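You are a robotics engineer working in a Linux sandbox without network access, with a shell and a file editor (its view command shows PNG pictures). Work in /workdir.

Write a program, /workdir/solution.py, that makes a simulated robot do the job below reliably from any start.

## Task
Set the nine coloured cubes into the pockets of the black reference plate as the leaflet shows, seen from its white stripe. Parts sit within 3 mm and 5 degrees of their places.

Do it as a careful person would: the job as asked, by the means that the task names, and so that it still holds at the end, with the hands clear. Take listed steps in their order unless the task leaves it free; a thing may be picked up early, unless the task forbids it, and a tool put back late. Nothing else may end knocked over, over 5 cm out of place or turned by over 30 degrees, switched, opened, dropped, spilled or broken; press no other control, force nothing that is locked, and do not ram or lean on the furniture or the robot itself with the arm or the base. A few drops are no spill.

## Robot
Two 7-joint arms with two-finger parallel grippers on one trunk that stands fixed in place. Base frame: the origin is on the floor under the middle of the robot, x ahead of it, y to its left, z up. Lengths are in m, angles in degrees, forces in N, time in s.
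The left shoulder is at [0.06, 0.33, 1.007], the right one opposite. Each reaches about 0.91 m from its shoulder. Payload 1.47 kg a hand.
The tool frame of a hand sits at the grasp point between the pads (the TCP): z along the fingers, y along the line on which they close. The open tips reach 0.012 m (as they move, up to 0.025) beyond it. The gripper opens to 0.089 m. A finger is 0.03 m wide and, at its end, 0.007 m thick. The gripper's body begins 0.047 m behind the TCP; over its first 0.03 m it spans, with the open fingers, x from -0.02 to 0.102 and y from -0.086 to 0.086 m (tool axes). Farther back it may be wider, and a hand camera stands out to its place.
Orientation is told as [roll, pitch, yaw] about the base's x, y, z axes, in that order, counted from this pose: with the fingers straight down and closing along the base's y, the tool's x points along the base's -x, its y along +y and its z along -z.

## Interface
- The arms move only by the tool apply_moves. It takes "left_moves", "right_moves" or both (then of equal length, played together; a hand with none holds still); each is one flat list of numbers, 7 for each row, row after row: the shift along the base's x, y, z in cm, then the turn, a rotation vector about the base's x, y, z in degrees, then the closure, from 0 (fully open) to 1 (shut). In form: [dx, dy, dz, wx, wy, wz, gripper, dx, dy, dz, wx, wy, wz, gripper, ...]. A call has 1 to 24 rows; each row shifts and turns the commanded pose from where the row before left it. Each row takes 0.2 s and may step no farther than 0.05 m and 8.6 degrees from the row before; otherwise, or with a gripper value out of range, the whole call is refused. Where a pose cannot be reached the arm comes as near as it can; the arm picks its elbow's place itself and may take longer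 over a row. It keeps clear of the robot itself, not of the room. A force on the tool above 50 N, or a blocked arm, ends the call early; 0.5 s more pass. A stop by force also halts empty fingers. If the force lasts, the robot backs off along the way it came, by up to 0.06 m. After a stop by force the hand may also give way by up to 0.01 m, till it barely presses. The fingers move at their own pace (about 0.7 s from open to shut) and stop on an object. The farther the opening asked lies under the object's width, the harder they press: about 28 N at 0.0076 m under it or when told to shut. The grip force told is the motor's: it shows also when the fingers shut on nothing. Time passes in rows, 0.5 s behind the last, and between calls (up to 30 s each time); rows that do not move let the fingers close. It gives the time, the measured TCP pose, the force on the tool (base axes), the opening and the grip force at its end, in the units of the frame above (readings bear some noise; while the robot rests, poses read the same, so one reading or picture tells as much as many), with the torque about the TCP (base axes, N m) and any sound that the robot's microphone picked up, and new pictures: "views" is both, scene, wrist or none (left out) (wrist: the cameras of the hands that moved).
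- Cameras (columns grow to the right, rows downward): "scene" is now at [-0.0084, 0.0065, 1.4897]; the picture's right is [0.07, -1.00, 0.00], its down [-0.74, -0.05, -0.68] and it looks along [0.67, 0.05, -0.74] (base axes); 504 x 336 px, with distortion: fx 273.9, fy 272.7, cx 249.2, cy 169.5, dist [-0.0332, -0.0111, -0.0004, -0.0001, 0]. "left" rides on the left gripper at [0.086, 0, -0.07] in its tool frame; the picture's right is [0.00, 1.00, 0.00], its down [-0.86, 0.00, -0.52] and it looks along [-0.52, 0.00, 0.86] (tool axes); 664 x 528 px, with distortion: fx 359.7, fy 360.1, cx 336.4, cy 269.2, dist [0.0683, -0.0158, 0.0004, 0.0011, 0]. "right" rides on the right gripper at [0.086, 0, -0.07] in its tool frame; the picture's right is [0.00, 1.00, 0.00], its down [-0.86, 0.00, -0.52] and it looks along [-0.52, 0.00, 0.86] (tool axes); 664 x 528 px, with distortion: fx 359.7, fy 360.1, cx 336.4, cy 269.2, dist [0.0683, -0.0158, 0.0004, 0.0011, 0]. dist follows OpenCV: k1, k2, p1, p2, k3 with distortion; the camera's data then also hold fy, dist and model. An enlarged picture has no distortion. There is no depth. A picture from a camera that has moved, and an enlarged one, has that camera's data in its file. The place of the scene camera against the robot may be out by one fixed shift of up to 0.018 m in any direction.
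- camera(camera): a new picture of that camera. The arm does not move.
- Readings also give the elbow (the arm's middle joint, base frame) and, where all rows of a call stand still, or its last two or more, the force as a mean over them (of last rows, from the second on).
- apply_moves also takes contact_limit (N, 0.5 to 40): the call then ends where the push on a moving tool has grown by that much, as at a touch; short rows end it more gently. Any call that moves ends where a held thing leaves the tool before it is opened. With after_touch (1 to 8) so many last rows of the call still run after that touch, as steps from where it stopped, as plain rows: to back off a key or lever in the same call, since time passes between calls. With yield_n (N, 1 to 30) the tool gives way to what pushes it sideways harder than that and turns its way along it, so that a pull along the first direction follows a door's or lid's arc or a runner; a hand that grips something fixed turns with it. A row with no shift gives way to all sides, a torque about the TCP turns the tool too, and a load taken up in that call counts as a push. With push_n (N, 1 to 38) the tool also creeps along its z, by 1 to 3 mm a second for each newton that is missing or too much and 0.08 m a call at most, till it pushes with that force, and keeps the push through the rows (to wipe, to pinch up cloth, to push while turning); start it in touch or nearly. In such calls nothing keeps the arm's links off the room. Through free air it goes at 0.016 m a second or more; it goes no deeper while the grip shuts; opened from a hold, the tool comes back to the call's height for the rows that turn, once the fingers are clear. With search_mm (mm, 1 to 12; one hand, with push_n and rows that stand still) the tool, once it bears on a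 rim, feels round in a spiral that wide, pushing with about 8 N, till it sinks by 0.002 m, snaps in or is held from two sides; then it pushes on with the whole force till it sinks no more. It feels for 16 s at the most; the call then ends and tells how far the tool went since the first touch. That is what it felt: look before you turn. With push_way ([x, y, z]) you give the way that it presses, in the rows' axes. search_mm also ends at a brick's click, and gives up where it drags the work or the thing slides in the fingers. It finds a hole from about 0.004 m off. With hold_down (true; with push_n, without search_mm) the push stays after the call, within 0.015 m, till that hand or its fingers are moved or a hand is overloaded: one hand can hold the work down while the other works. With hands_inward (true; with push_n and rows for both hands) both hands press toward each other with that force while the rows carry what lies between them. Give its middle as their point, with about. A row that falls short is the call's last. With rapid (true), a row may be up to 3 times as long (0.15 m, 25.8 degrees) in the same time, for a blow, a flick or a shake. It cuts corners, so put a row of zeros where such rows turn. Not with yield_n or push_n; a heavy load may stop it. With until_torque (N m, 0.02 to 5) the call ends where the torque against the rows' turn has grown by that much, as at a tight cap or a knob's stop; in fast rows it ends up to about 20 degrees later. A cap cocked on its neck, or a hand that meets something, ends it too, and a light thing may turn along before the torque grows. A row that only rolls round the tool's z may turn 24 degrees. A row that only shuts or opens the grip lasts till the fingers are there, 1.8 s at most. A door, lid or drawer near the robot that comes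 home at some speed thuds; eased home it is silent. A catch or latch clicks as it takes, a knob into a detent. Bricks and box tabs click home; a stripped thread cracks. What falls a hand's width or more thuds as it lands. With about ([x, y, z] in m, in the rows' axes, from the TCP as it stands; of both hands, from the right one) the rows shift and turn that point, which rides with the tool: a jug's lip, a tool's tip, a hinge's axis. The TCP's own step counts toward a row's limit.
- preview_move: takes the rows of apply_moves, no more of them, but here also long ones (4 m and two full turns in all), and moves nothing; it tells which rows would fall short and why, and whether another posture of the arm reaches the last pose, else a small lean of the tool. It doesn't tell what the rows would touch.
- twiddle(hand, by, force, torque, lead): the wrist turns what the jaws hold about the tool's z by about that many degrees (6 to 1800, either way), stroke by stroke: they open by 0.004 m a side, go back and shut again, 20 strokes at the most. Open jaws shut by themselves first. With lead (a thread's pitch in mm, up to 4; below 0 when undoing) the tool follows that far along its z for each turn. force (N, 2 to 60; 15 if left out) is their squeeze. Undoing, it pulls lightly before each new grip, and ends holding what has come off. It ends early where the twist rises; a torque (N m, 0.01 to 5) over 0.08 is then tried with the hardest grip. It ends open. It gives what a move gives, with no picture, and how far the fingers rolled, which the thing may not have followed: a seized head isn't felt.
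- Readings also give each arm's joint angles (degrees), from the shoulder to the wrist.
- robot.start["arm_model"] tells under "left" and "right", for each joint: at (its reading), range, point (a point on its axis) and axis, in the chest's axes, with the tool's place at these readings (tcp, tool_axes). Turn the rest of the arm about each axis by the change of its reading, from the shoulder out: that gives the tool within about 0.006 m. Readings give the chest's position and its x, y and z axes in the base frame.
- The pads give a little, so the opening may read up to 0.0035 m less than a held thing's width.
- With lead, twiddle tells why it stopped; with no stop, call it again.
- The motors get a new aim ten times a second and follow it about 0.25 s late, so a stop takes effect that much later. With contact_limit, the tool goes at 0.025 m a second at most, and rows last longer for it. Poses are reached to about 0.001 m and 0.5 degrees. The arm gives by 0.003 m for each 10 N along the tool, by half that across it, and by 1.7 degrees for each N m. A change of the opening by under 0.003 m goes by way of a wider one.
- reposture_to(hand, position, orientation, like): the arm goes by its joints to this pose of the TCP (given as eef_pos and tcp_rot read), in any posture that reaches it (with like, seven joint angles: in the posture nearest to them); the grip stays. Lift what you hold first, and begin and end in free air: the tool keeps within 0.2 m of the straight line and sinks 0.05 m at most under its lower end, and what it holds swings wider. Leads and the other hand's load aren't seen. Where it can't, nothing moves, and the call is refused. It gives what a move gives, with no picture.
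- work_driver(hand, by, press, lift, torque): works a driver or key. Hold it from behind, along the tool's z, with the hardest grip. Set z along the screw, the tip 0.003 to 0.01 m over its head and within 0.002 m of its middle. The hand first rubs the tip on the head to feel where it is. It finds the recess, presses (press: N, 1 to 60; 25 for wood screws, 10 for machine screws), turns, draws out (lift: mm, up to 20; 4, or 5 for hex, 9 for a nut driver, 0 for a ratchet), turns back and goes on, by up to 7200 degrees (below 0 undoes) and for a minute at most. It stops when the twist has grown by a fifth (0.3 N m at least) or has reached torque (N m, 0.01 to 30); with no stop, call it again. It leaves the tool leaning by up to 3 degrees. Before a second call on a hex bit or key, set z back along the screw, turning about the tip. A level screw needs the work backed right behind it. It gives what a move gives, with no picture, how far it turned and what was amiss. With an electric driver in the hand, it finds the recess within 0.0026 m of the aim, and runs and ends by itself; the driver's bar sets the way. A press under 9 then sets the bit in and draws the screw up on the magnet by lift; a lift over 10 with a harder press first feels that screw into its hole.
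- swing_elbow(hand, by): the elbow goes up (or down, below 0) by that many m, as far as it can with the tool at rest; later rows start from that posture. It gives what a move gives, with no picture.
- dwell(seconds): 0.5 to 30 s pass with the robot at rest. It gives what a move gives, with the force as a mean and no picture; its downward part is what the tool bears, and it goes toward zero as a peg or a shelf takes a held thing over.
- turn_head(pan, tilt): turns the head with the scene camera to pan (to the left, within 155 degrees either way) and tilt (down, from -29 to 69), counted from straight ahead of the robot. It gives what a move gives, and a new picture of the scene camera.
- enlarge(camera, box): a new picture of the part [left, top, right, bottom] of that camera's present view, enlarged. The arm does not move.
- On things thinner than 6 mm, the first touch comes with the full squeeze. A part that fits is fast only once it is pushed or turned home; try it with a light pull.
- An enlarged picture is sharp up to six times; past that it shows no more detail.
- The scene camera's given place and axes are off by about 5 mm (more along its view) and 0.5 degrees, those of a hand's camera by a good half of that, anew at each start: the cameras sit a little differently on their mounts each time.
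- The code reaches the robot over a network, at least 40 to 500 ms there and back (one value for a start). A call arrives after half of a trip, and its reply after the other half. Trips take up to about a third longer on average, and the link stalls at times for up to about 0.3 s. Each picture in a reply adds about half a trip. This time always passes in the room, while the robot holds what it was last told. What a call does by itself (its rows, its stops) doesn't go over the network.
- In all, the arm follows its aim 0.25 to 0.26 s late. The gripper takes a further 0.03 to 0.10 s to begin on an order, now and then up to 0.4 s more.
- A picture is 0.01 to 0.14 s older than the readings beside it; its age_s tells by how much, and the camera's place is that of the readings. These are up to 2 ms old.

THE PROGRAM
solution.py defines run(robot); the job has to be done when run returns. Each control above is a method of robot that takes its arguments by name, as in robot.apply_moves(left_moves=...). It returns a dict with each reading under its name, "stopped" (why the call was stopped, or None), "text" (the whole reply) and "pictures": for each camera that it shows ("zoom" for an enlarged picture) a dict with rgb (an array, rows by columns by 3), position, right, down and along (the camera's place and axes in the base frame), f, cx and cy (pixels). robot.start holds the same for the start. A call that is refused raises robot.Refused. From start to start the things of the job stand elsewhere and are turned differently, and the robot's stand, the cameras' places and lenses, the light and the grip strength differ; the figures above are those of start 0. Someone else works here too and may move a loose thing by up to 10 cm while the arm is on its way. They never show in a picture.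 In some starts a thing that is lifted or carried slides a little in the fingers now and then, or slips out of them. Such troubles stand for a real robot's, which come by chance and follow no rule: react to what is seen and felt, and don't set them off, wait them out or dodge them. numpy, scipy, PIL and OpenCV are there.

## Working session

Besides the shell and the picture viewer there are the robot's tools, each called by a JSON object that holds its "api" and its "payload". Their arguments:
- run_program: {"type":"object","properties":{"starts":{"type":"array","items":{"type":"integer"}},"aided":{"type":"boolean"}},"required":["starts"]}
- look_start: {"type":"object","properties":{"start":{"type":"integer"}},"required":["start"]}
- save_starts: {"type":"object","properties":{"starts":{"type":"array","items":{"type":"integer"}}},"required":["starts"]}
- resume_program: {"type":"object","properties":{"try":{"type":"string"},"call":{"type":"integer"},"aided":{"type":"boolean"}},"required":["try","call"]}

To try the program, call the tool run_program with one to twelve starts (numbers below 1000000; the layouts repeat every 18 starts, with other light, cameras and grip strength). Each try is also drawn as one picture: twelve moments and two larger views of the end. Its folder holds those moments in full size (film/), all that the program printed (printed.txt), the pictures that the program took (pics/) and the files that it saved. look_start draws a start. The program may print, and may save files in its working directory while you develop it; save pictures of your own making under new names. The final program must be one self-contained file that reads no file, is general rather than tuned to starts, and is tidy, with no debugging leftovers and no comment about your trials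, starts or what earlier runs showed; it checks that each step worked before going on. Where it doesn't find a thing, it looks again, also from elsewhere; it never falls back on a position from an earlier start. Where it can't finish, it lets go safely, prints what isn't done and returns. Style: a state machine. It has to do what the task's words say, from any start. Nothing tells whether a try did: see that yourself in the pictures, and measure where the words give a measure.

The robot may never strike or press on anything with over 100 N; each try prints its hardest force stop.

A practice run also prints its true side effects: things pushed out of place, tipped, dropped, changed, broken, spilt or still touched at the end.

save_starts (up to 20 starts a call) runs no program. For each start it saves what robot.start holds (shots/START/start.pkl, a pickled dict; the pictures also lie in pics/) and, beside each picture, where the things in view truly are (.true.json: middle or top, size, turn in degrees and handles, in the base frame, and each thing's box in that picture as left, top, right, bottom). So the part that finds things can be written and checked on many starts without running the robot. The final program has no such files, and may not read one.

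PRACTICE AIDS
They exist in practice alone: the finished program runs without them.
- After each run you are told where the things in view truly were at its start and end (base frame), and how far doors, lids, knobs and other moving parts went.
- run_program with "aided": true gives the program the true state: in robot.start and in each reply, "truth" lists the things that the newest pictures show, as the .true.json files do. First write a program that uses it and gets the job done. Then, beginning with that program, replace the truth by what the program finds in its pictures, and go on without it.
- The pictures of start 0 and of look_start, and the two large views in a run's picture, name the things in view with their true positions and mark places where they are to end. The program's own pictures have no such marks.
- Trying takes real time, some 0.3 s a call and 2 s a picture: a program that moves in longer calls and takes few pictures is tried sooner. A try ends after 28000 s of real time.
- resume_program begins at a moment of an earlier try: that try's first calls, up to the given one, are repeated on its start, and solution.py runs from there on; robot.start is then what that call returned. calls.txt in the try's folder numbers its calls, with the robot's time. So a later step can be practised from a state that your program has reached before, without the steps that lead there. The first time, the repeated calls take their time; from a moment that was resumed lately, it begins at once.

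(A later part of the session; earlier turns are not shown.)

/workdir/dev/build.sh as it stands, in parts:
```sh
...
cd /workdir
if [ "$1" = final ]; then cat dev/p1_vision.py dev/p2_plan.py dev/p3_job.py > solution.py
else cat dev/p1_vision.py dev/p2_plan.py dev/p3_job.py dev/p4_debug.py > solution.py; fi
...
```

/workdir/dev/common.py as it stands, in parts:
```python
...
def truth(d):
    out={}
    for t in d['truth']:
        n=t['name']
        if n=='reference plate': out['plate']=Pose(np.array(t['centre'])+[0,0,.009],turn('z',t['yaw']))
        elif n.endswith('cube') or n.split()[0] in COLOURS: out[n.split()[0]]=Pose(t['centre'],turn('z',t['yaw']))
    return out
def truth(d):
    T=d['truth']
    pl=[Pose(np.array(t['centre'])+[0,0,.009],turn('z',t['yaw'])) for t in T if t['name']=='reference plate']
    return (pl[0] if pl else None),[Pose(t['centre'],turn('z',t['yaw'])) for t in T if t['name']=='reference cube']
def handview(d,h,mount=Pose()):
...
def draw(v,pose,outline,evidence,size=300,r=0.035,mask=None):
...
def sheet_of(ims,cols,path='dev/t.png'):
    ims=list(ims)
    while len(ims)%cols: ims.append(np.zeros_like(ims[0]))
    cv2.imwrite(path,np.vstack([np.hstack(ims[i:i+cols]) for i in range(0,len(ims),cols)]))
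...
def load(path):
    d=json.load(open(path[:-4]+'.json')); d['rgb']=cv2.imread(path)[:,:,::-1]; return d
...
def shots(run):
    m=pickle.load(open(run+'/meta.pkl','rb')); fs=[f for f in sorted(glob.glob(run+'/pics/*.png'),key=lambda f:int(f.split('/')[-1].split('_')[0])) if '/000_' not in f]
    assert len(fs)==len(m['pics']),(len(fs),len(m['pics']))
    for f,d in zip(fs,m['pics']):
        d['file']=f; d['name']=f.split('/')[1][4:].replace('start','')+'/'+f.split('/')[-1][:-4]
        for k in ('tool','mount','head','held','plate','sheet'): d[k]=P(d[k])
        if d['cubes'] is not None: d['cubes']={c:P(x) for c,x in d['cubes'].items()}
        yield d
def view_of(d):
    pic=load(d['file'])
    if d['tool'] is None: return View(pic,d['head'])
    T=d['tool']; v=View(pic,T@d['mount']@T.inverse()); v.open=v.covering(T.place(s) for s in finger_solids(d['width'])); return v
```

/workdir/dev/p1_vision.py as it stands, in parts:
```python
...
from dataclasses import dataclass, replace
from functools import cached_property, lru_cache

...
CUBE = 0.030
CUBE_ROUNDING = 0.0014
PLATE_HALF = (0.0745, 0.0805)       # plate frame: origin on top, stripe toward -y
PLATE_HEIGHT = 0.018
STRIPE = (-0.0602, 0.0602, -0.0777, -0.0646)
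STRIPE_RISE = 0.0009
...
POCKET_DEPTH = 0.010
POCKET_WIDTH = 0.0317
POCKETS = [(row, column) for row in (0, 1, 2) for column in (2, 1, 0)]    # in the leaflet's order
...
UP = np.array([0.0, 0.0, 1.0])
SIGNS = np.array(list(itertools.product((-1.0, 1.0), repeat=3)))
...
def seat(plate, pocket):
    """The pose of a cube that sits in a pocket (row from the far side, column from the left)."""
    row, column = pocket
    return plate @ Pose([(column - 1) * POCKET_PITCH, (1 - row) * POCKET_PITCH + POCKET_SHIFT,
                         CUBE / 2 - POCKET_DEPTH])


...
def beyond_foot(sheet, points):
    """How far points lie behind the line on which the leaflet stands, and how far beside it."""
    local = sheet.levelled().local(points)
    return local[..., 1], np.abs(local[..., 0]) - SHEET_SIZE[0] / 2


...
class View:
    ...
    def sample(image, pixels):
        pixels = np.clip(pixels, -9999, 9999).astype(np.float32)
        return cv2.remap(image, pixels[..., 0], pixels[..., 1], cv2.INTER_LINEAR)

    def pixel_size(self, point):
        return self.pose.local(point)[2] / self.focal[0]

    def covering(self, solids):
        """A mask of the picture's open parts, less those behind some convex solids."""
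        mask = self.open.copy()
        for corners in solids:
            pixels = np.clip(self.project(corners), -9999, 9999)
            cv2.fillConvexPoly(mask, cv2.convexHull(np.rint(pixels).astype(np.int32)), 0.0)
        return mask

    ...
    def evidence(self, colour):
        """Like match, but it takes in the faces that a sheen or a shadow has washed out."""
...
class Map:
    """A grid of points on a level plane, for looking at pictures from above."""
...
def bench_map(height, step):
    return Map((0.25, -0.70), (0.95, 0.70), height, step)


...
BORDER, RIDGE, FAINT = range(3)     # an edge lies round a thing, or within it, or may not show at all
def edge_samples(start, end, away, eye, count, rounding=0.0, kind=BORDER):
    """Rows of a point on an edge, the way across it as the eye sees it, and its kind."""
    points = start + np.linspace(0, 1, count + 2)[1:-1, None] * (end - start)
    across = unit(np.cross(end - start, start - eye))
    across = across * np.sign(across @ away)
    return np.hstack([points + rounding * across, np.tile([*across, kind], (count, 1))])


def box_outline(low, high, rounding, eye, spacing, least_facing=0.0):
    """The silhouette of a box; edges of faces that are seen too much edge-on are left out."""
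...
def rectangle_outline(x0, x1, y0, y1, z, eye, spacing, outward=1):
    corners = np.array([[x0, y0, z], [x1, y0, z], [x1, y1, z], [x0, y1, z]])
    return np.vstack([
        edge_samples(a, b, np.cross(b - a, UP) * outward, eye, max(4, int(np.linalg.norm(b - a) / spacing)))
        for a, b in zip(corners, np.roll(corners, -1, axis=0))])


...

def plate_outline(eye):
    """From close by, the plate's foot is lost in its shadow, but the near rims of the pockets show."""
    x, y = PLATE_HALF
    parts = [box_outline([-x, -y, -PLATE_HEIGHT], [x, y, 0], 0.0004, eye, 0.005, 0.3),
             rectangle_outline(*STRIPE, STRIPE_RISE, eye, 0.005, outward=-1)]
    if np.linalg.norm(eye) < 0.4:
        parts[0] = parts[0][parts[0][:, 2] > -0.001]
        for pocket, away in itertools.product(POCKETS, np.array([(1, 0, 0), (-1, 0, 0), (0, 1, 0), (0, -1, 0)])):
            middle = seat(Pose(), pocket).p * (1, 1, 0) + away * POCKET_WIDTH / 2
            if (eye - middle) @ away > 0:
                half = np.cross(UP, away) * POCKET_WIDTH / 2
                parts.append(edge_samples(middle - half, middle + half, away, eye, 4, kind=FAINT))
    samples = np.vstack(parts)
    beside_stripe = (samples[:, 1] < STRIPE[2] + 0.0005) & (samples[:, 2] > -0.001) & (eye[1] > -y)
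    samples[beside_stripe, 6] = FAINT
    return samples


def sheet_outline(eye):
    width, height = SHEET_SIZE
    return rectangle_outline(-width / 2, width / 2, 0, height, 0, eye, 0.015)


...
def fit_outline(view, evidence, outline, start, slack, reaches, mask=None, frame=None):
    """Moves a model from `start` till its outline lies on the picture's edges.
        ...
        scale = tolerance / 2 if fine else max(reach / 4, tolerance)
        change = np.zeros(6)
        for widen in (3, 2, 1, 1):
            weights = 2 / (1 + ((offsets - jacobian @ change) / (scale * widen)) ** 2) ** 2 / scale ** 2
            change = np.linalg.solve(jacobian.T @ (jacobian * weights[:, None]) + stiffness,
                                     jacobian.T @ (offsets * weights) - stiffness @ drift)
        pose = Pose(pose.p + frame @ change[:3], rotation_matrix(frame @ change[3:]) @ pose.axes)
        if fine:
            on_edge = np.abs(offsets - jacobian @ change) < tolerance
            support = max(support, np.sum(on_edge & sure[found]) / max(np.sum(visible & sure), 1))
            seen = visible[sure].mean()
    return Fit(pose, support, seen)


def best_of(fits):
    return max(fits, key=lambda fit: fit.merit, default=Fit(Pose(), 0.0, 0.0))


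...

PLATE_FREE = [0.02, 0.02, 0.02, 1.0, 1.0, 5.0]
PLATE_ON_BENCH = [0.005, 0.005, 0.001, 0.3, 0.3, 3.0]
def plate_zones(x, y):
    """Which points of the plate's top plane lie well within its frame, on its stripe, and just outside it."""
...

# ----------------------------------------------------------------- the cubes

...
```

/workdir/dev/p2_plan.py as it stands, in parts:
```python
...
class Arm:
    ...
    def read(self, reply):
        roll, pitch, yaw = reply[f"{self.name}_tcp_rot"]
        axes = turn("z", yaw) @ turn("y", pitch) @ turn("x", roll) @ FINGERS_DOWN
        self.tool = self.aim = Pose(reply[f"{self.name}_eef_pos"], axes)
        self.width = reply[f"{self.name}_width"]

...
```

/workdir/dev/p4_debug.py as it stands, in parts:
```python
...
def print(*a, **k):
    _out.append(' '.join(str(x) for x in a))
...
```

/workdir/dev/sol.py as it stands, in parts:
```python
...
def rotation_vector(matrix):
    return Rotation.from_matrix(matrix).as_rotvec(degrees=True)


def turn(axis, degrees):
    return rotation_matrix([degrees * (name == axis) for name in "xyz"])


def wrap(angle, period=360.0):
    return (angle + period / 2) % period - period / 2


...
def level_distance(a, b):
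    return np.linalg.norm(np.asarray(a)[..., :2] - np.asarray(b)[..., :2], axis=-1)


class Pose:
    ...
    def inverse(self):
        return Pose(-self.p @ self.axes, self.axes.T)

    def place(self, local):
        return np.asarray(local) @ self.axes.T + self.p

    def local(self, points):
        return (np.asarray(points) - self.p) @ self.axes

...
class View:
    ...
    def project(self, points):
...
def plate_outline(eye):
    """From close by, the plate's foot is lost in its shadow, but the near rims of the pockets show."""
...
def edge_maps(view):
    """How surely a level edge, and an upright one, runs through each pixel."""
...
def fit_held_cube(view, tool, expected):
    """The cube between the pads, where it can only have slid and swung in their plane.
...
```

View /workdir/dev/t.png

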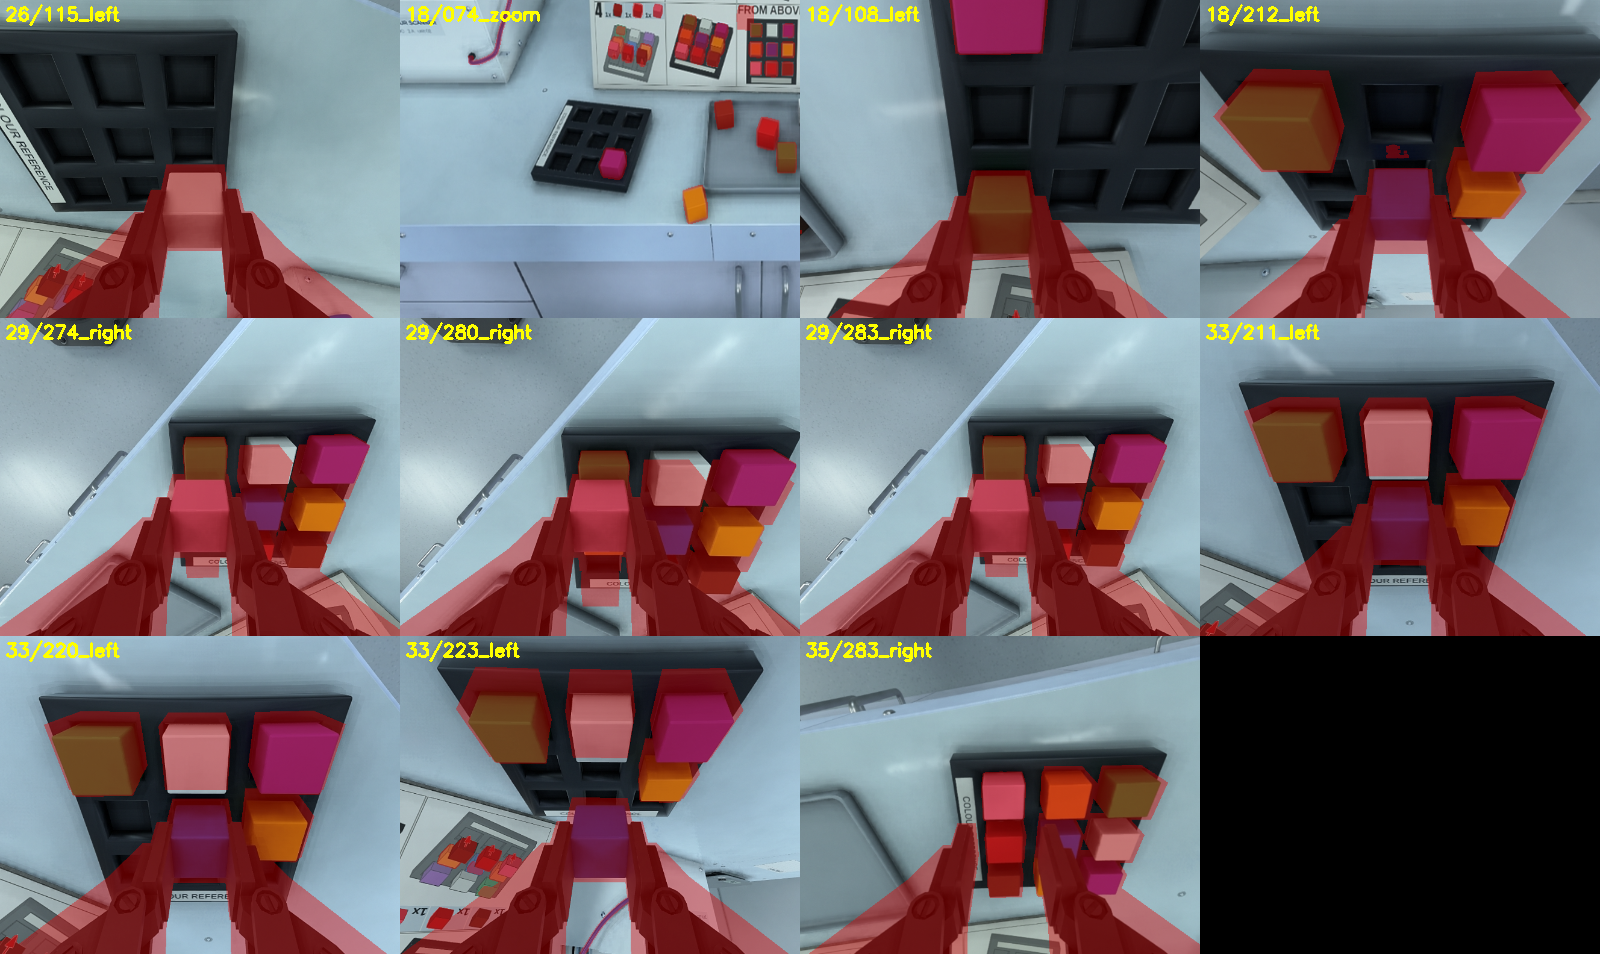

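```bash
cd /workdir && cat > dev/t18.py <<'E'
from common import *
ims=[]
for run in sys.argv[1:]:
    prev=None;k=0;E=[]
    for d in shots(run):
        if d['plate'] is None: continue
        if prev and prev['plate'] is not None:
            jump=level_distance(d['plate'].p,prev['plate'].p); dy=abs(wrap(d['plate'].yaw-prev['plate'].yaw))
            if jump>0: E.append((jump*1000,dy))
            if (jump>0.0025 or dy>1.5 or abs(d['plate'].p[2]-prev['plate'].p[2])>0.002) and k<3 and '22' not in run:
                k+=1; tp,_=truth(d) if d['truth'] else (None,None)
                print(prev['name'],prev['state'],len(prev['seated']),(d['plate'].p-prev['plate'].p)*1000,'%.1f'%dy,'err',tp and (d['plate'].p-tp.p)*1000)
                v=view_of(prev); im=cv2.imread(prev['file'])
                for pose,col in ((prev['plate'],(0,255,0)),(d['plate'],(0,0,255))):
                    for p in v.project(pose.place(plate_outline(pose.local(v.pose.p))[:,:3])): cv2.circle(im,(int(p[0]),int(p[1])),2,col,-1)
                im=cv2.resize(im,(480,382)); cv2.putText(im,prev['name'],(5,20),0,0.6,(0,255,255),2); ims.append(im)
        prev=d
    if E: print(run,'jumps',len(E),np.percentile(E,[50,90],axis=0).ravel())
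if ims: sheet_of(ims[:12],4)
E
python dev/t18.py runs/010*
```

```text
18/064_right carry 1 [ 238.9 -304.6   -0.6] 177.8 err [ 239.  -303.8   -0. ]
18/083_left measure_plate 1 [-239.1  304.5   -0.1] 177.8 err [-0.   0.7 -0.1]
runs/010_start18 jumps 84 [0.3 0.  0.7 0.1]
runs/010_start21 jumps 35 [0.4 0.1 0.7 0.2]
runs/010_start22 jumps 39 [0.2 0.  0.3 0. ]
runs/010_start24 jumps 72 [0.4 0.1 0.7 0.1]
runs/010_start25 jumps 31 [0.3 0.  0.8 0.3]
runs/010_start27 jumps 36 [0.3 0.  0.6 0.1]
29/271_right carry 8 [-3.5 -8.6  3.8] 89.9 err [-4.  -8.6  4.8]
29/276_right carry 8 [-0.2  0.9  2.3] 0.1 err [-4.2 -7.7  7.1]
runs/010_start29 jumps 70 [0.4 0.  0.8 0.1]
runs/010_start30 jumps 74 [0.3 0.  0.6 0.1]
runs/010_start32 jumps 35 [0.3 0.  0.4 0.1]
33/208_left carry 4 [-2.9 -1.8 -0.1] 0.1 err [-3.2 -1.7  0.2]
33/211_left align 4 [ 3.1  2.3 -0. ] 0.0 err [-0.1  0.6  0.2]
33/217_left carry 4 [-2.8 -1.8 -0.1] 0.1 err [-3.5 -1.7  0.1]
runs/010_start33 jumps 85 [0.3 0.  1.  0.1]
runs/010_start35 jumps 28 [0.3 0.  0.7 0.2]
```

View /workdir/dev/t.png

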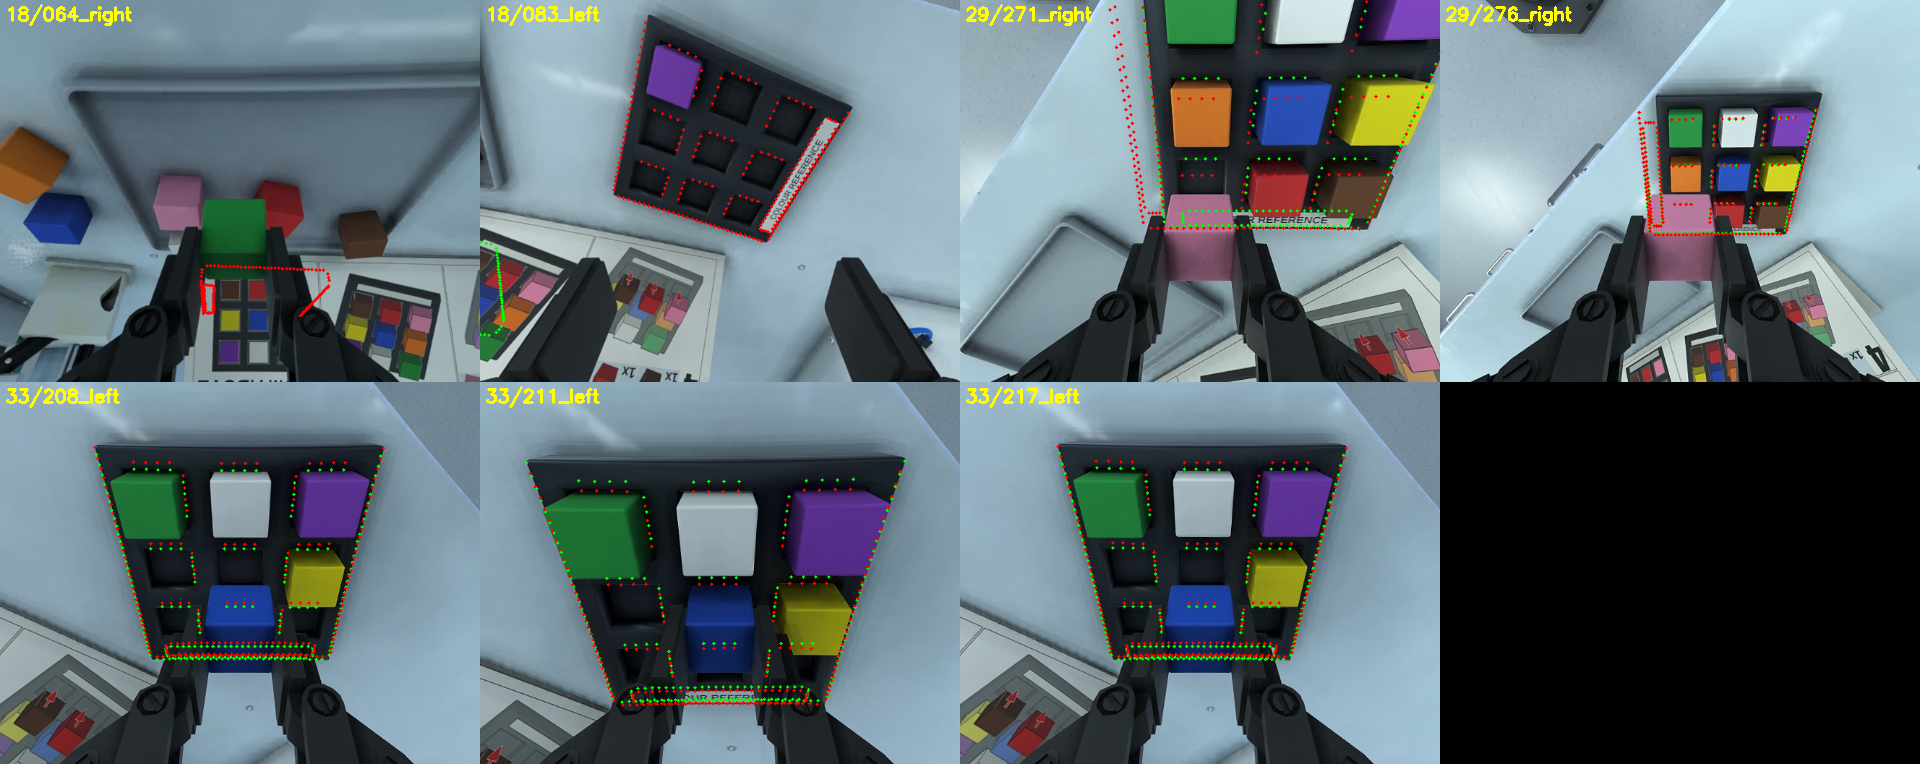

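```bash
cd /workdir && cat > dev/t11.py <<'E'
from common import *
rng=np.random.default_rng(0)
noise=float(sys.argv[1]); runs=sys.argv[2:]
ims=[];ts=[];tilts=[];N=0;B=0
for run in runs:
    R=[];cnt={}
    for d in shots(run):
        if d['holds'] and d['truth'] and d['state']=='carry':
            cnt[d['colour']]=cnt.get(d['colour'],0)+1
            if cnt[d['colour']]>3: continue
            T=[t for t in d['truth'] if t['name']=='reference cube']; tt=min(T,key=lambda t:np.linalg.norm(t['centre']-d['tool'].p)); tp=d['tool'].local(tt['centre'])
            if np.linalg.norm(tp-(0,0,.028))>0.02: continue
            if tt['tilt']>1: tilts.append((d['name'],tt['tilt']))
            exp=Pose(tp+np.array([rng.uniform(-5,5),0,rng.uniform(-11,3)])*min(noise,1)/1000,turn('y',min(35,d['lean']+(rng.uniform(-20,20) if noise>1 else 0))))
            v=view_of(d); t0=time.time(); f=fit_held_cube(v,d['tool'],exp,*([d['colour']] if fit_held_cube.__code__.co_argcount>3 else [])); ts.append(time.time()-t0); h=d['tool'].inverse()@f.pose
            R.append((d,v,f,np.r_[(h.p-tp)*1000,rotation_vector(h.axes)[1]-d['lean'],f.support]))
    if not R: continue
    A=np.array([r[3] for r in R]); med=np.median(A,axis=0); N+=len(R)
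    for d,v,f,e in R:
        if np.abs(e-med)[:3].max()>1.8 or abs(e[3])>3.5 or e[4]<0.7:
            B+=1
            if len(ims)<14: print('  ',d['name'],d['colour'],e); ims.append(draw(v,f.pose,held_outline,edge_maps(v)[0],size=260,r=0.035,mask=np.ones_like(v.open)))
print(N,B,np.mean(ts),tilts)
if ims: sheet_of(ims,7)
E
python dev/t11.py 1 runs/009* runs/010*
```

```text
   27/205_right orange [ 0.4 -0.5 -0.6  5.   1. ]
   35/062_right white [ 0.2  0.  -0.2  4.7  0.9]
163 2 0.12383935056581087 [('26/290_right', 5), ('26/296_right', 4), ('34/280_right', 4), ('18/140_left', 19), ('18/180_left', 9), ('18/186_left', 9), ('18/245_left', 27), ('24/145_left', 21), ('24/200_left', 22), ('24/283_left', 18), ('24/346_left', 23), ('27/205_right', 4), ('30/095_right', 17), ('30/132_right', 11), ('30/139_right', 11), ('30/172_left', 15), ('30/179_left', 22), ('33/148_left', 15), ('33/199_left', 15), ('33/206_left', 20), ('33/382_left', 21), ('33/444_left', 31), ('35/062_right', 5)]
```

View /workdir/dev/t.png

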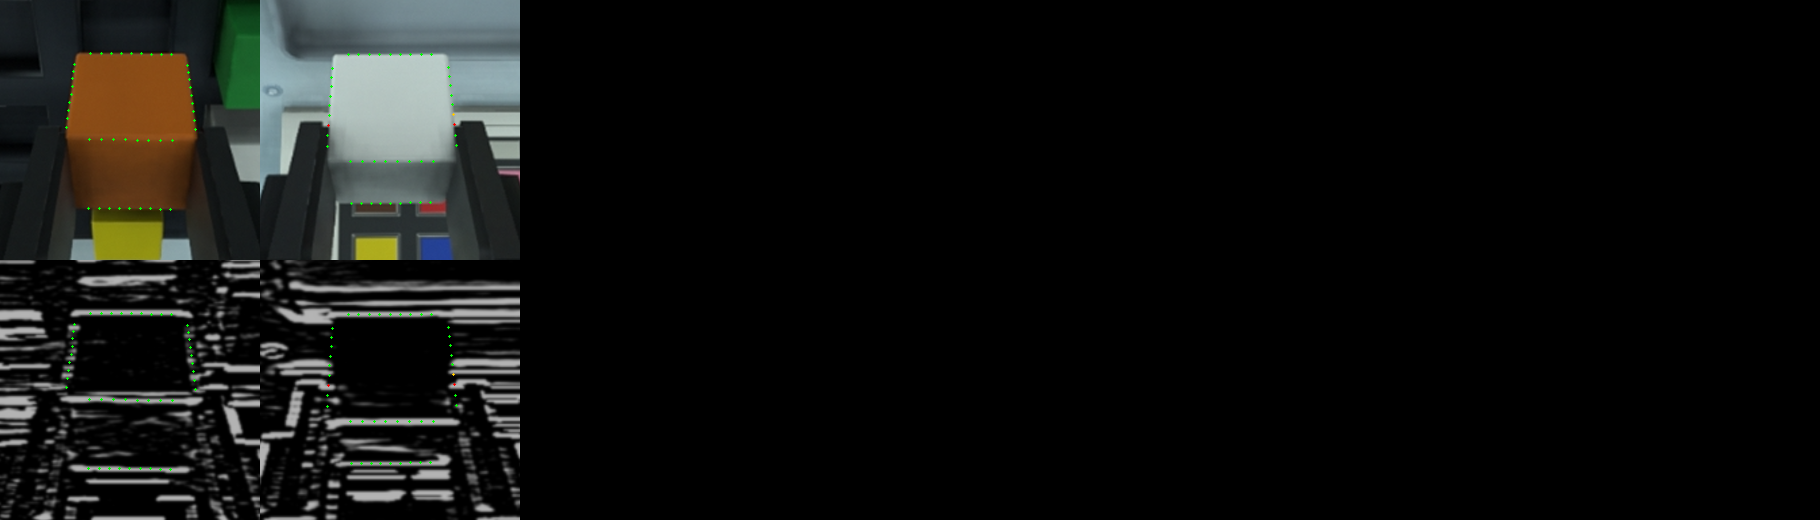

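```bash
cd /workdir && cp dev/p1_vision.py dev/p1_v010.py && cp dev/p3_job.py dev/p3_v010.py && python - <<'E'
import re
s=open('dev/p1_vision.py').read()
a=s.index('def plate_outline(eye):'); b=s.index('def sheet_outline(eye):')
s=s[:a]+'''def behind_seated(points, eye, pockets):
    """Which points of the plate the cubes in some pockets hide."""
    heights = np.linspace(0.001, CUBE - POCKET_DEPTH + 0.001, 7)[:, None, None]
    rays = points + (eye - points) * (heights - points[:, 2:]) / (eye[2] - points[:, 2:])
    hidden = np.zeros(len(points), bool)
    for pocket in pockets:
        hidden |= np.abs(rays - seat(Pose(), pocket).p)[..., :2].max(axis=2).min(axis=0) < CUBE / 2 + 0.001
    return hidden


def plate_outline(filled, eye):
    """The plate with the tops of its cubes; from close by its foot is lost in shadow, but the pockets' rims show."""
    x, y = PLATE_HALF
    parts = [box_outline([-x, -y, -PLATE_HEIGHT], [x, y, 0], 0.0004, eye, 0.005, 0.3),
             rectangle_outline(*STRIPE, STRIPE_RISE, eye, 0.005, outward=-1)]
    if np.linalg.norm(eye) < 0.4:
        parts[0] = parts[0][parts[0][:, 2] > -0.001]
        for pocket, away in itertools.product(POCKETS, np.array([(1, 0, 0), (-1, 0, 0), (0, 1, 0), (0, -1, 0)])):
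            middle = seat(Pose(), pocket).p * (1, 1, 0) + away * POCKET_WIDTH / 2
            if (eye - middle) @ away > 0:
                half = np.cross(UP, away) * POCKET_WIDTH / 2
                parts.append(edge_samples(middle - half, middle + half, away, eye, 4, kind=FAINT))
    samples = np.vstack(parts)
    beside_stripe = (samples[:, 1] < STRIPE[2] + 0.0005) & (samples[:, 2] > -0.001) & (eye[1] > -y)
    samples[beside_stripe, 6] = FAINT
    parts = [samples[~behind_seated(samples[:, :3], eye, filled)]]
    for pocket in filled:
        middle = seat(Pose(), pocket).p
        rim = box_outline(middle - CUBE / 2, middle + CUBE / 2, CUBE_ROUNDING, eye, 0.008)
        rim = rim[rim[:, 2] > middle[2] + CUBE / 2 - 2 * CUBE_ROUNDING]
        parts.append(rim * (1, 1, 1, -1, -1, -1, 0) + (0, 0, 0, 0, 0, 0, FAINT))
    return np.vstack(parts)


'''+s[b:]
a=s.index('PLATE_FREE = '); b=s.index('# ----------------------------------------------------------------- the cubes')
s=s[:a]+'''def plate_zones(points):
    """Which points of the plate's top plane lie well within its frame, on its stripe, and just outside it."""
    x, y = points[..., 0], points[..., 1]
    outside = np.maximum(np.abs(x) - PLATE_HALF[0], np.abs(y) - PLATE_HALF[1])
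    off_stripe = np.maximum(np.abs(x) - STRIPE[1], np.maximum(STRIPE[2] - y, y - STRIPE[3]))
    return (outside < -0.002) & (off_stripe > 0.002), off_stripe < -0.001, (outside > 0.004) & (outside < 0.016)


def plate_grid(step):
    reach = round(0.126 / step) * step
    return Map((-reach, -reach), (reach + step / 2, reach + step / 2), 0.0, step).points


def plate_template(yaw, step):
    """Weights that reward a dark frame with a light stripe in light surroundings."""
    frame, stripe, around = plate_zones(plate_grid(step) @ turn("z", yaw))
    return (frame / frame.sum() - 0.6 * around / around.sum() - 0.4 * stripe / stripe.sum()).astype(np.float32)


def plate_likeness(view, plate, seated, mask):
    """For the top with its cubes, the stripe and the surroundings: the area in sight, and the share that looks right."""
    step = 0.003

    def sample(image, points):
        return view.sample(image, view.project(plate.place(points)[None]))[0]

    def dark(points, shift=(0, 0, 0)):
        return sample(view.darkness, points + shift) > 0.7

    grid = plate_grid(step).reshape(-1, 3)
    grid = grid[(sample(mask, grid) > 0.9) & ~behind_seated(grid, plate.local(view.pose.p), seated.values())]
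    frame, stripe, around = (grid[zone] for zone in plate_zones(grid))
    top = [dark(frame)] if len(frame) else [np.zeros(0, bool)]
    for colour, pocket in seated.items():
        lid = seat(Pose(), pocket).place(Map((-0.012, -0.012), (0.013, 0.013), CUBE / 2, step).points.reshape(-1, 3))
        top.append(sample(view.evidence(colour), lid)[sample(mask, lid) > 0.9] > 0.3)
    between_letters = ~(dark(stripe) & dark(stripe, (0.001, 0, 0)) & dark(stripe, (-0.001, 0, 0)))
    zones = np.concatenate(top), between_letters, ~(dark(around) & dark(around, -PLATE_HEIGHT * UP))
    return (np.array([len(zone) * step ** 2 for zone in zones]),
            np.array([(zone.sum() + 10) / (len(zone) + 10) for zone in zones]))


def find_plate(view, bench, sheet, seated, yaws):
    """The plate, anywhere before the leaflet, in a view that shows most of it."""
    top = bench_map(bench + PLATE_HEIGHT, 0.003)
    pixels = view.project(top.points)
    dark = (np.minimum(view.sample(view.darkness, pixels), 1) - 0.5) * view.sample(view.open * view.colourless, pixels)
    allowed = np.uint8(beyond_foot(sheet, top.points)[0] < -0.03)
    guesses = []
    for yaw in yaws:
        _, score, _, (j, i) = cv2.minMaxLoc(cv2.filter2D(dark, -1, plate_template(yaw, top.step)), allowed)
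        guesses.append((score, Pose(top.points[i, j], turn("z", yaw))))
    fits = []
    for _, guess in sorted(guesses, key=lambda each: -each[0])[:12]:
        fit = fit_outline(view, view.darkness, partial(plate_outline, seated.values()), guess,
                          [0.02, 0.02, 0.02, 1.0, 1.0, 5.0], [0.012, 0.008, 0.004, 0.002])
        area, right = plate_likeness(view, fit.pose, seated, view.open)
        if fit.support > 0.6 and area[0] > 0.01 and right.min() > 0.8:
            fits.append(replace(fit, support=fit.support * right.prod() ** 2))
    return best_of(fits).pose if fits else None


def track_plate(view, plate, seated, loose):
    """The plate, if it is still within a few millimetres of where it was."""
    mask = view.covering(cube.place(SIGNS * (CUBE / 2 + 0.002)) for cube in loose)
    fit = fit_outline(view, view.darkness, partial(plate_outline, seated.values()), plate,
                      [0.002, 0.002, 0.0005, 0.2, 0.2, 1.0], [0.002 + 3 * view.pixel_size(plate.p), 0.002], mask)
    plate = fit.pose if fit.support > 0.6 else plate
    area, right = plate_likeness(view, plate, seated, mask)
    return plate if area[0] > 0.002 and area[2] > 0.0005 and right.min() > 0.8 else None


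'''+s[b:]
s=s.replace('from functools import cached_property, lru_cache','from functools import cached_property, lru_cache, partial')
s=s.replace('''        pixels = np.clip(pixels, -9999, 9999).astype(np.float32)
        return cv2.remap''','''        if pixels.size == 0:
            return np.zeros(pixels.shape[:-1] + image.shape[2:], np.float32)
        pixels = np.clip(pixels, -9999, 9999).astype(np.float32)
        return cv2.remap''')
s=s.replace("top = [dark(frame)] if len(frame) else [np.zeros(0, bool)]","top = [dark(frame)]")
open('dev/p1_vision.py','w').write(s)
E
cat >> dev/common.py <<'E'
def true_plate(run):
    m=pickle.load(open(run+'/meta.pkl','rb'))
    return [(d['call'],truth(d)[0]) for d in m['pics'] if d['truth'] and truth(d)[0] is not None]
def true_held(d):
    _,cs=truth(d); t=min(cs,key=lambda c:np.linalg.norm(c.p-d['tool'].p))
    return d['tool']@Pose(d['tool'].local(t.p),turn('y',d['lean']))
E
cat > dev/t17.py <<'E'
from common import *
import p1_vision as V
rng=np.random.default_rng(1)
ims=[];n=0;bad=0;neg=[];ts=[];RR=[]
for run in sys.argv[1:]:
    TP=true_plate(run); k=0; last=None; E={}; cnt={}; good=None
    for d in shots(run):
        if d['plate'] is None or d['state'] not in('carry','align','release','inspect','survey'): continue
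        tp=min(TP,key=lambda x:abs(x[0]-d['call']))[1]
        if level_distance(d['plate'].p,tp.p)<0.002 and abs(wrap(d['plate'].yaw-tp.yaw))<1.5: good=d['plate']
        if good is None: continue
        if d['tool'] is not None and level_distance(d['tool'].p,tp.p)>0.1: continue
        if d['tool'] is None:
            first=last!=d['call']-1; last=d['call']
            if not first or d['cam']!='zoom' or '22' in run: continue
        key=(d['state'],len(d['seated'])); cnt[key]=cnt.get(key,0)+1
        if cnt[key]>2: continue
        v=view_of(d)
        if d['holds']: v.open=v.covering([true_held(d).place(SIGNS*(CUBE/2+0.0015))])
        seated={c:d['pockets'][c] for c in d['seated']}
        loose=[x for c,x in d['cubes'].items() if c not in seated and not(d['holds'] and c==d['colour'])]
        prior=Pose(good.p+np.r_[rng.normal(0,.001,2),0],turn('z',good.yaw+rng.normal(0,.4)))
        t0=time.time(); p=track_plate(v,prior,seated,loose); ts.append(time.time()-t0); n+=1
        mask=v.covering(cube.place(SIGNS*(CUBE/2+0.002)) for cube in loose)
        area,right=plate_likeness(v,p or prior,seated,mask); RR.append(np.r_[area*1e4,right*100])
        e=p and np.r_[(p.p-good.p)*1000,wrap(p.yaw-good.yaw)]
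        if p is not None: E.setdefault(d['cam']=='zoom',[]).append(e)
        if p is None or (d['cam']!='zoom' and np.abs(e).max()>1.8):
            bad+=1;k+=1
            if k<3:
                print('  ',d['name'],d['state'],len(seated),area*1e4,np.round(right*100),e)
                im=cv2.imread(d['file']); q=p or prior
                for x in v.project(q.place(plate_outline(seated.values(),q.local(v.pose.p))[:,:3])): cv2.circle(im,(int(x[0]),int(x[1])),2,(0,0,255),-1)
                im=cv2.resize(im,(480,382)); cv2.putText(im,d['name'],(5,20),0,0.6,(0,255,255),2); ims.append(im)
        a=rng.uniform(0,6.28); r=rng.choice([.008,.012,.02,.03,.047,.08]); 
        q=track_plate(v,Pose(good.p+r*np.array([np.cos(a),np.sin(a),0]),turn('z',good.yaw+rng.normal(0,2))),seated,loose)
        neg.append((r,d['cam']=='zoom',q is not None and level_distance(q.p,good.p)>0.004))
    print(run,*['%s mean %s std %s'%('head' if z else 'hand',np.mean(e,axis=0),np.std(e,axis=0)) for z,e in sorted(E.items())])
neg=np.array(neg); print(n,bad,np.mean(ts)); print(np.percentile(RR,[0,1,5,50],axis=0))
for z in (0,1): print('false accept',z,[(r,int(neg[(neg[:,0]==r)&(neg[:,1]==z),2].sum()),int(((neg[:,0]==r)&(neg[:,1]==z)).sum())) for r in sorted(set(neg[:,0].tolist()))])
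if ims: sheet_of(ims[:12],4)
E
python dev/t17.py runs/009* runs/010*
```

```text
runs/009_start20 hand mean [-0.7 -0.3  0.3  0. ] std [0.5 0.2 0.3 0.1] head mean [-0.7  0.3  0.3  0.8] std [0.5 0.3 0.2 0. ]
runs/009_start26 hand mean [-0.4 -0.   0.1  0. ] std [0.3 0.4 0.3 0.2] head mean [-1.9  0.6  0.7 -0.5] std [0.2 0.3 0.1 0.2]
   28/066_right align 1 [150.3   0.   29.3] [100. 100.  74.] None
   28/098_left carry 1 [164.1   0.   44.1] [100. 100.  98.] [ 2.1 -0.2 -0.  -0.7]
runs/009_start28 hand mean [-0.7 -0.1  0.3 -0. ] std [0.8 0.3 0.4 0.2] head mean [-0.5 -0.1 -0.4 -0.5] std [0.9 0.2 0.2 0.2]
   34/191_left release 3 [150.9  14.   53.4] [100. 100. 100.] [-2.3  0.8 -0.1 -0.6]
   34/217_left release 4 [135.7  14.   68.1] [100. 100. 100.] [-1.9 -0.1  0.3  0. ]
runs/009_start34 hand mean [-0.9  0.   0.3 -0. ] std [0.7 0.3 0.3 0.1] head mean [-1.3 -0.1  0.2 -0.3] std [0.5 0.3 0.1 0.1]
runs/010_start18 hand mean [ 0.  -0.   0.1  0. ] std [0.3 0.2 0.2 0. ] head mean [ 0.5  1.3 -0.9  0.2] std [0.3 0.5 0.1 0.1]
   21/256_left align 7 [86.8  8.4 34.6] [ 94. 100. 100.] [-3.4  0.2  0.1 -0. ]
runs/010_start21 hand mean [-0.3  0.   0.   0.1] std [0.7 0.4 0.2 0.2] head mean [ 0.5  0.2 -0.4  0.3] std [0.3 0.3 0.1 0.1]
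runs/010_start22
runs/010_start24 hand mean [ 0.1 -0.2  0.1 -0. ] std [0.4 0.5 0.2 0.1] head mean [ 0.4 -0.5 -0.2  0.2] std [0.5 0.5 0.1 0.1]
runs/010_start25 hand mean [ 0.1 -0.   0.1 -0. ] std [0.3 0.4 0.2 0.1] head mean [-0.6  0.2 -0.1  0.3] std [0.4 0.4 0.2 0.2]
runs/010_start27 hand mean [-0.1  0.  -0.   0. ] std [0.3 0.3 0.3 0.1] head mean [-0.1  0.5 -0.4  0.5] std [0.2 0.3 0.1 0. ]
runs/010_start29 hand mean [ 0.2  0.   0.1 -0. ] std [0.4 0.4 0.3 0.1] head mean [ 0.3  0.4 -0.5 -0.4] std [0.6 0.2 0.1 0.1]
runs/010_start30 hand mean [-0.1 -0.1 -0.  -0. ] std [0.4 0.3 0.2 0. ] head mean [-0.9  0.6 -0.1 -0.2] std [0.6 0.2 0.  0. ]
runs/010_start31
runs/010_start32 hand mean [ 0.1 -0.1 -0.1 -0. ] std [0.4 0.3 0.2 0.1] head mean [ 0.3  0.6 -0.6 -0.2] std [0.1 0.2 0.1 0. ]
runs/010_start33 hand mean [-0.2 -0.   0.  -0. ] std [0.4 0.3 0.3 0.1] head mean [-0.8  0.6 -0.1 -0.3] std [0.6 0.3 0.1 0. ]
   35/283_right release 8 [82.8  6.4 57.2] [100. 100. 100.] [-0.  -2.   0.3  1. ]
runs/010_start35 hand mean [-0.1 -0.  -0.   0. ] std [0.4 0.4 0.2 0.2] head mean [-0.3  0.4 -0.   0.8] std [0.4 0.2 0.1 0.1]
597 11 0.26487554816944114
[[ 54.9   0.   17.1  90.9  90.3  74.1]
 [ 60.1   0.   18.3  96.7  96.5  91.3]
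 [ 69.6   0.   25.5  98.4 100.   97.9]
 [133.1  13.   52.2 100.  100.  100. ]]
false accept 0 [(0.008, 37, 83), (0.012, 23, 75), (0.02, 7, 74), (0.03, 0, 83), (0.047, 0, 65), (0.08, 0, 72)]
false accept 1 [(0.008, 0, 30), (0.012, 4, 27), (0.02, 0, 22), (0.03, 0, 20), (0.047, 0, 24), (0.08, 0, 22)]
```

View /workdir/dev/t.png

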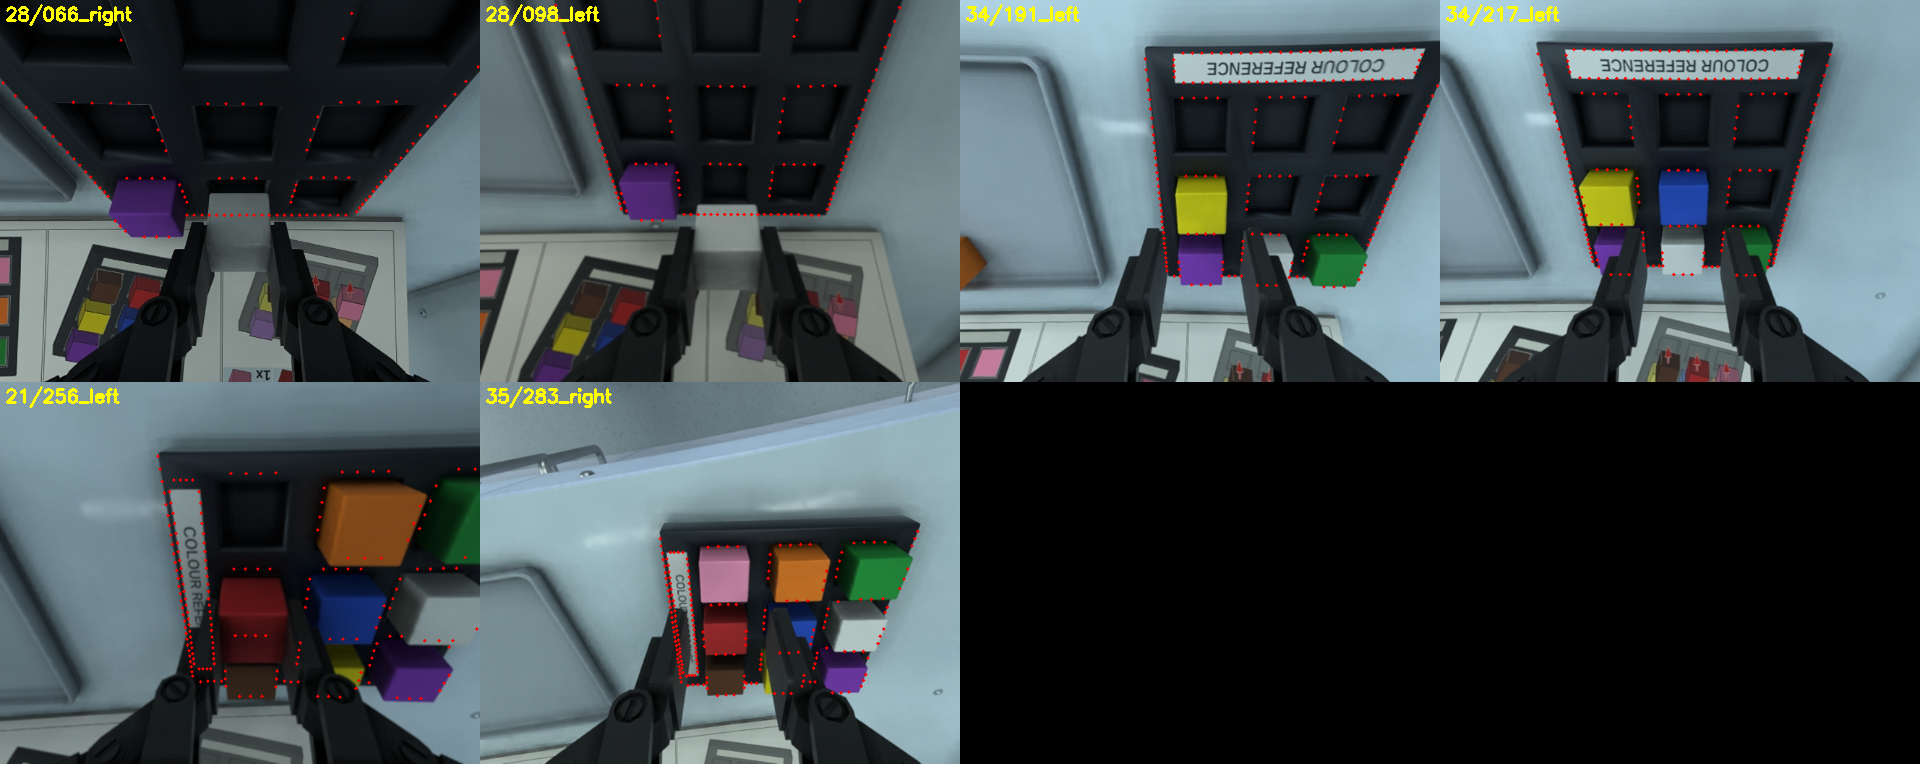

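```bash
cd /workdir && python - <<'E'
s=open('dev/p1_vision.py').read()
s=s.replace('''            on_edge = np.abs(offsets - jacobian @ change) < tolerance
            support = max(support, np.sum(on_edge & sure[found]) / max(np.sum(visible & sure), 1))
''','''            on_edge = np.abs(offsets - jacobian @ change) < tolerance
            support = max(support, on_edge.sum() / max(np.sum(visible & sure) + np.sum(on_edge & ~sure[found]), 1))
''')
s=s.replace('''    fit = fit_outline(view, view.darkness, partial(plate_outline, seated.values()), plate,
                      [0.002, 0.002, 0.0005, 0.2, 0.2, 1.0], [0.002 + 3 * view.pixel_size(plate.p), 0.002], mask)
    plate = fit.pose if fit.support > 0.6 else plate
    area, right = plate_likeness(view, plate, seated, mask)
    return plate if area[0] > 0.002 and area[2] > 0.0005 and right.min() > 0.8 else None
''','''    fit = best_of(fit_outline(view, view.darkness, partial(plate_outline, seated.values()), plate,
                              [reach, reach, 0.0005, 0.2, 0.2, 300 * reach], [reach, reach / 2, 0.002], mask)
                  for reach in (0.003, 0.009))
    area, right = plate_likeness(view, fit.pose, seated, mask)
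    DBG.append((fit.support, fit.seen, *(area * 1e4), *right))
    return fit.pose if fit.support > 0.6 and area[0] > 0.002 and right.min() > 0.8 else None
''')
s=s.replace('''points + shift) > 0.7''','''points + shift) > 0.95''')
s=s.replace('def track_plate(','DBG = []\ndef track_plate(')
open('dev/p1_vision.py','w').write(s)
s=open('dev/t17.py').read()
s=s.replace("RR.append(np.r_[area*1e4,right*100])","RR.append(np.array(V.DBG[-1])*(100,100,1,1,1,100,100,100))")
s=s.replace("        neg.append(","        if q is not None and level_distance(q.p,good.p)>0.004: FA.append(np.r_[np.array(V.DBG[-1])*(100,100,1,1,1,100,100,100),level_distance(q.p,good.p)*1000])\n        neg.append(").replace("RR=[]","RR=[];FA=[]")
s+="print(np.array(FA).round()[:40])\n"
s=s.replace("    print(run,*","    0 and print(run,*")
open('dev/t17.py','w').write(s)
E
python dev/t17.py runs/009* runs/010*
```

```text
   28/098_left carry 1 [164.1   0.   44.1] [ 99. 100. 100.] [ 2.1 -0.2 -0.  -0.7]
   28/268_right release 7 [83.3 14.  57.4] [100. 100. 100.] [-2.6 -0.9  0.2 -0.4]
   34/191_left release 3 [150.9  14.   53.4] [ 99. 100. 100.] [-2.3  0.8 -0.1 -0.6]
   34/217_left release 4 [135.7  14.   68.2] [ 98. 100. 100.] [-1.9 -0.1  0.3  0. ]
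   35/283_right release 8 [82.8  6.4 57.2] [100. 100. 100.] [-0.  -2.   0.3  1. ]
597 9 0.3122988945275695
[[ 86.8  21.4  54.8   0.   17.1  89.5  98.9  83.5]
 [ 90.1  25.   60.1   0.   18.3  92.6 100.   96.9]
 [ 95.3  34.1  69.6   0.   25.5  96.3 100.   99.7]
 [100.   67.3 133.1  13.   52.2  99.2 100.  100. ]]
false accept 0 [(0.008, 2, 83), (0.012, 13, 75), (0.02, 4, 74), (0.03, 2, 83), (0.047, 0, 65), (0.08, 0, 72)]
false accept 1 [(0.008, 0, 30), (0.012, 1, 27), (0.02, 2, 22), (0.03, 0, 20), (0.047, 0, 24), (0.08, 0, 22)]
[[ 75.  47. 174.   0.  36.  96. 100. 100.   9.]
 [ 61. 100. 205.  14.  83.  86.  93.  89.  13.]
 [ 74.  66. 147.   1.  42.  95. 100. 100.   9.]
 [ 75.  55. 122.  10.  41.  89. 100.  82.  21.]
 [ 63.  43. 154.   0.  34.  95. 100.  82.  12.]
 [ 84.  50. 158.   0.  37.  89. 100. 100.  21.]
 [ 71.  95. 123.  14.  39.  91.  87. 100.   8.]
 [ 79.  57. 164.   0.  49.  90. 100. 100.  11.]
 [ 71.  55. 131.  11.  26.  90. 100.  80.  13.]
 [ 61.  80.  87.  14.  54.  82.  99. 100.   5.]
 [ 71.  48. 152.   6.  39.  89. 100.  89.  13.]
 [ 63.  42.  63.   5.  36.  82. 100. 100.   8.]
 [ 69.  60. 180.   0.  44.  89. 100. 100.  14.]
 [ 85.  41. 132.   0.  41.  97. 100.  93.  19.]
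 [ 91.  41. 130.   5.  20.  89. 100.  96.  18.]
 [ 85.  65. 100.  13.  60.  84. 100.  90.  12.]
 [ 83.  36.  72.  10.  26.  90. 100.  97.  10.]
 [ 87.  46. 112.  13.  39.  82.  96.  97.  18.]
 [ 60. 100. 170.  14.  81.  98.  93.  95.  14.]
 [ 63.  33.  66.   3.  42.  88.  85. 100.   5.]
 [ 70. 100. 201.  14.  85.  87.  93.  89.  13.]
 [ 69.  60. 181.   0.  44.  85. 100. 100.  12.]
 [ 78.  71. 180.  10.  48.  90. 100.  82.  13.]
 [ 72.  97. 140.  14.  45.  83.  90.  88.  21.]]
```

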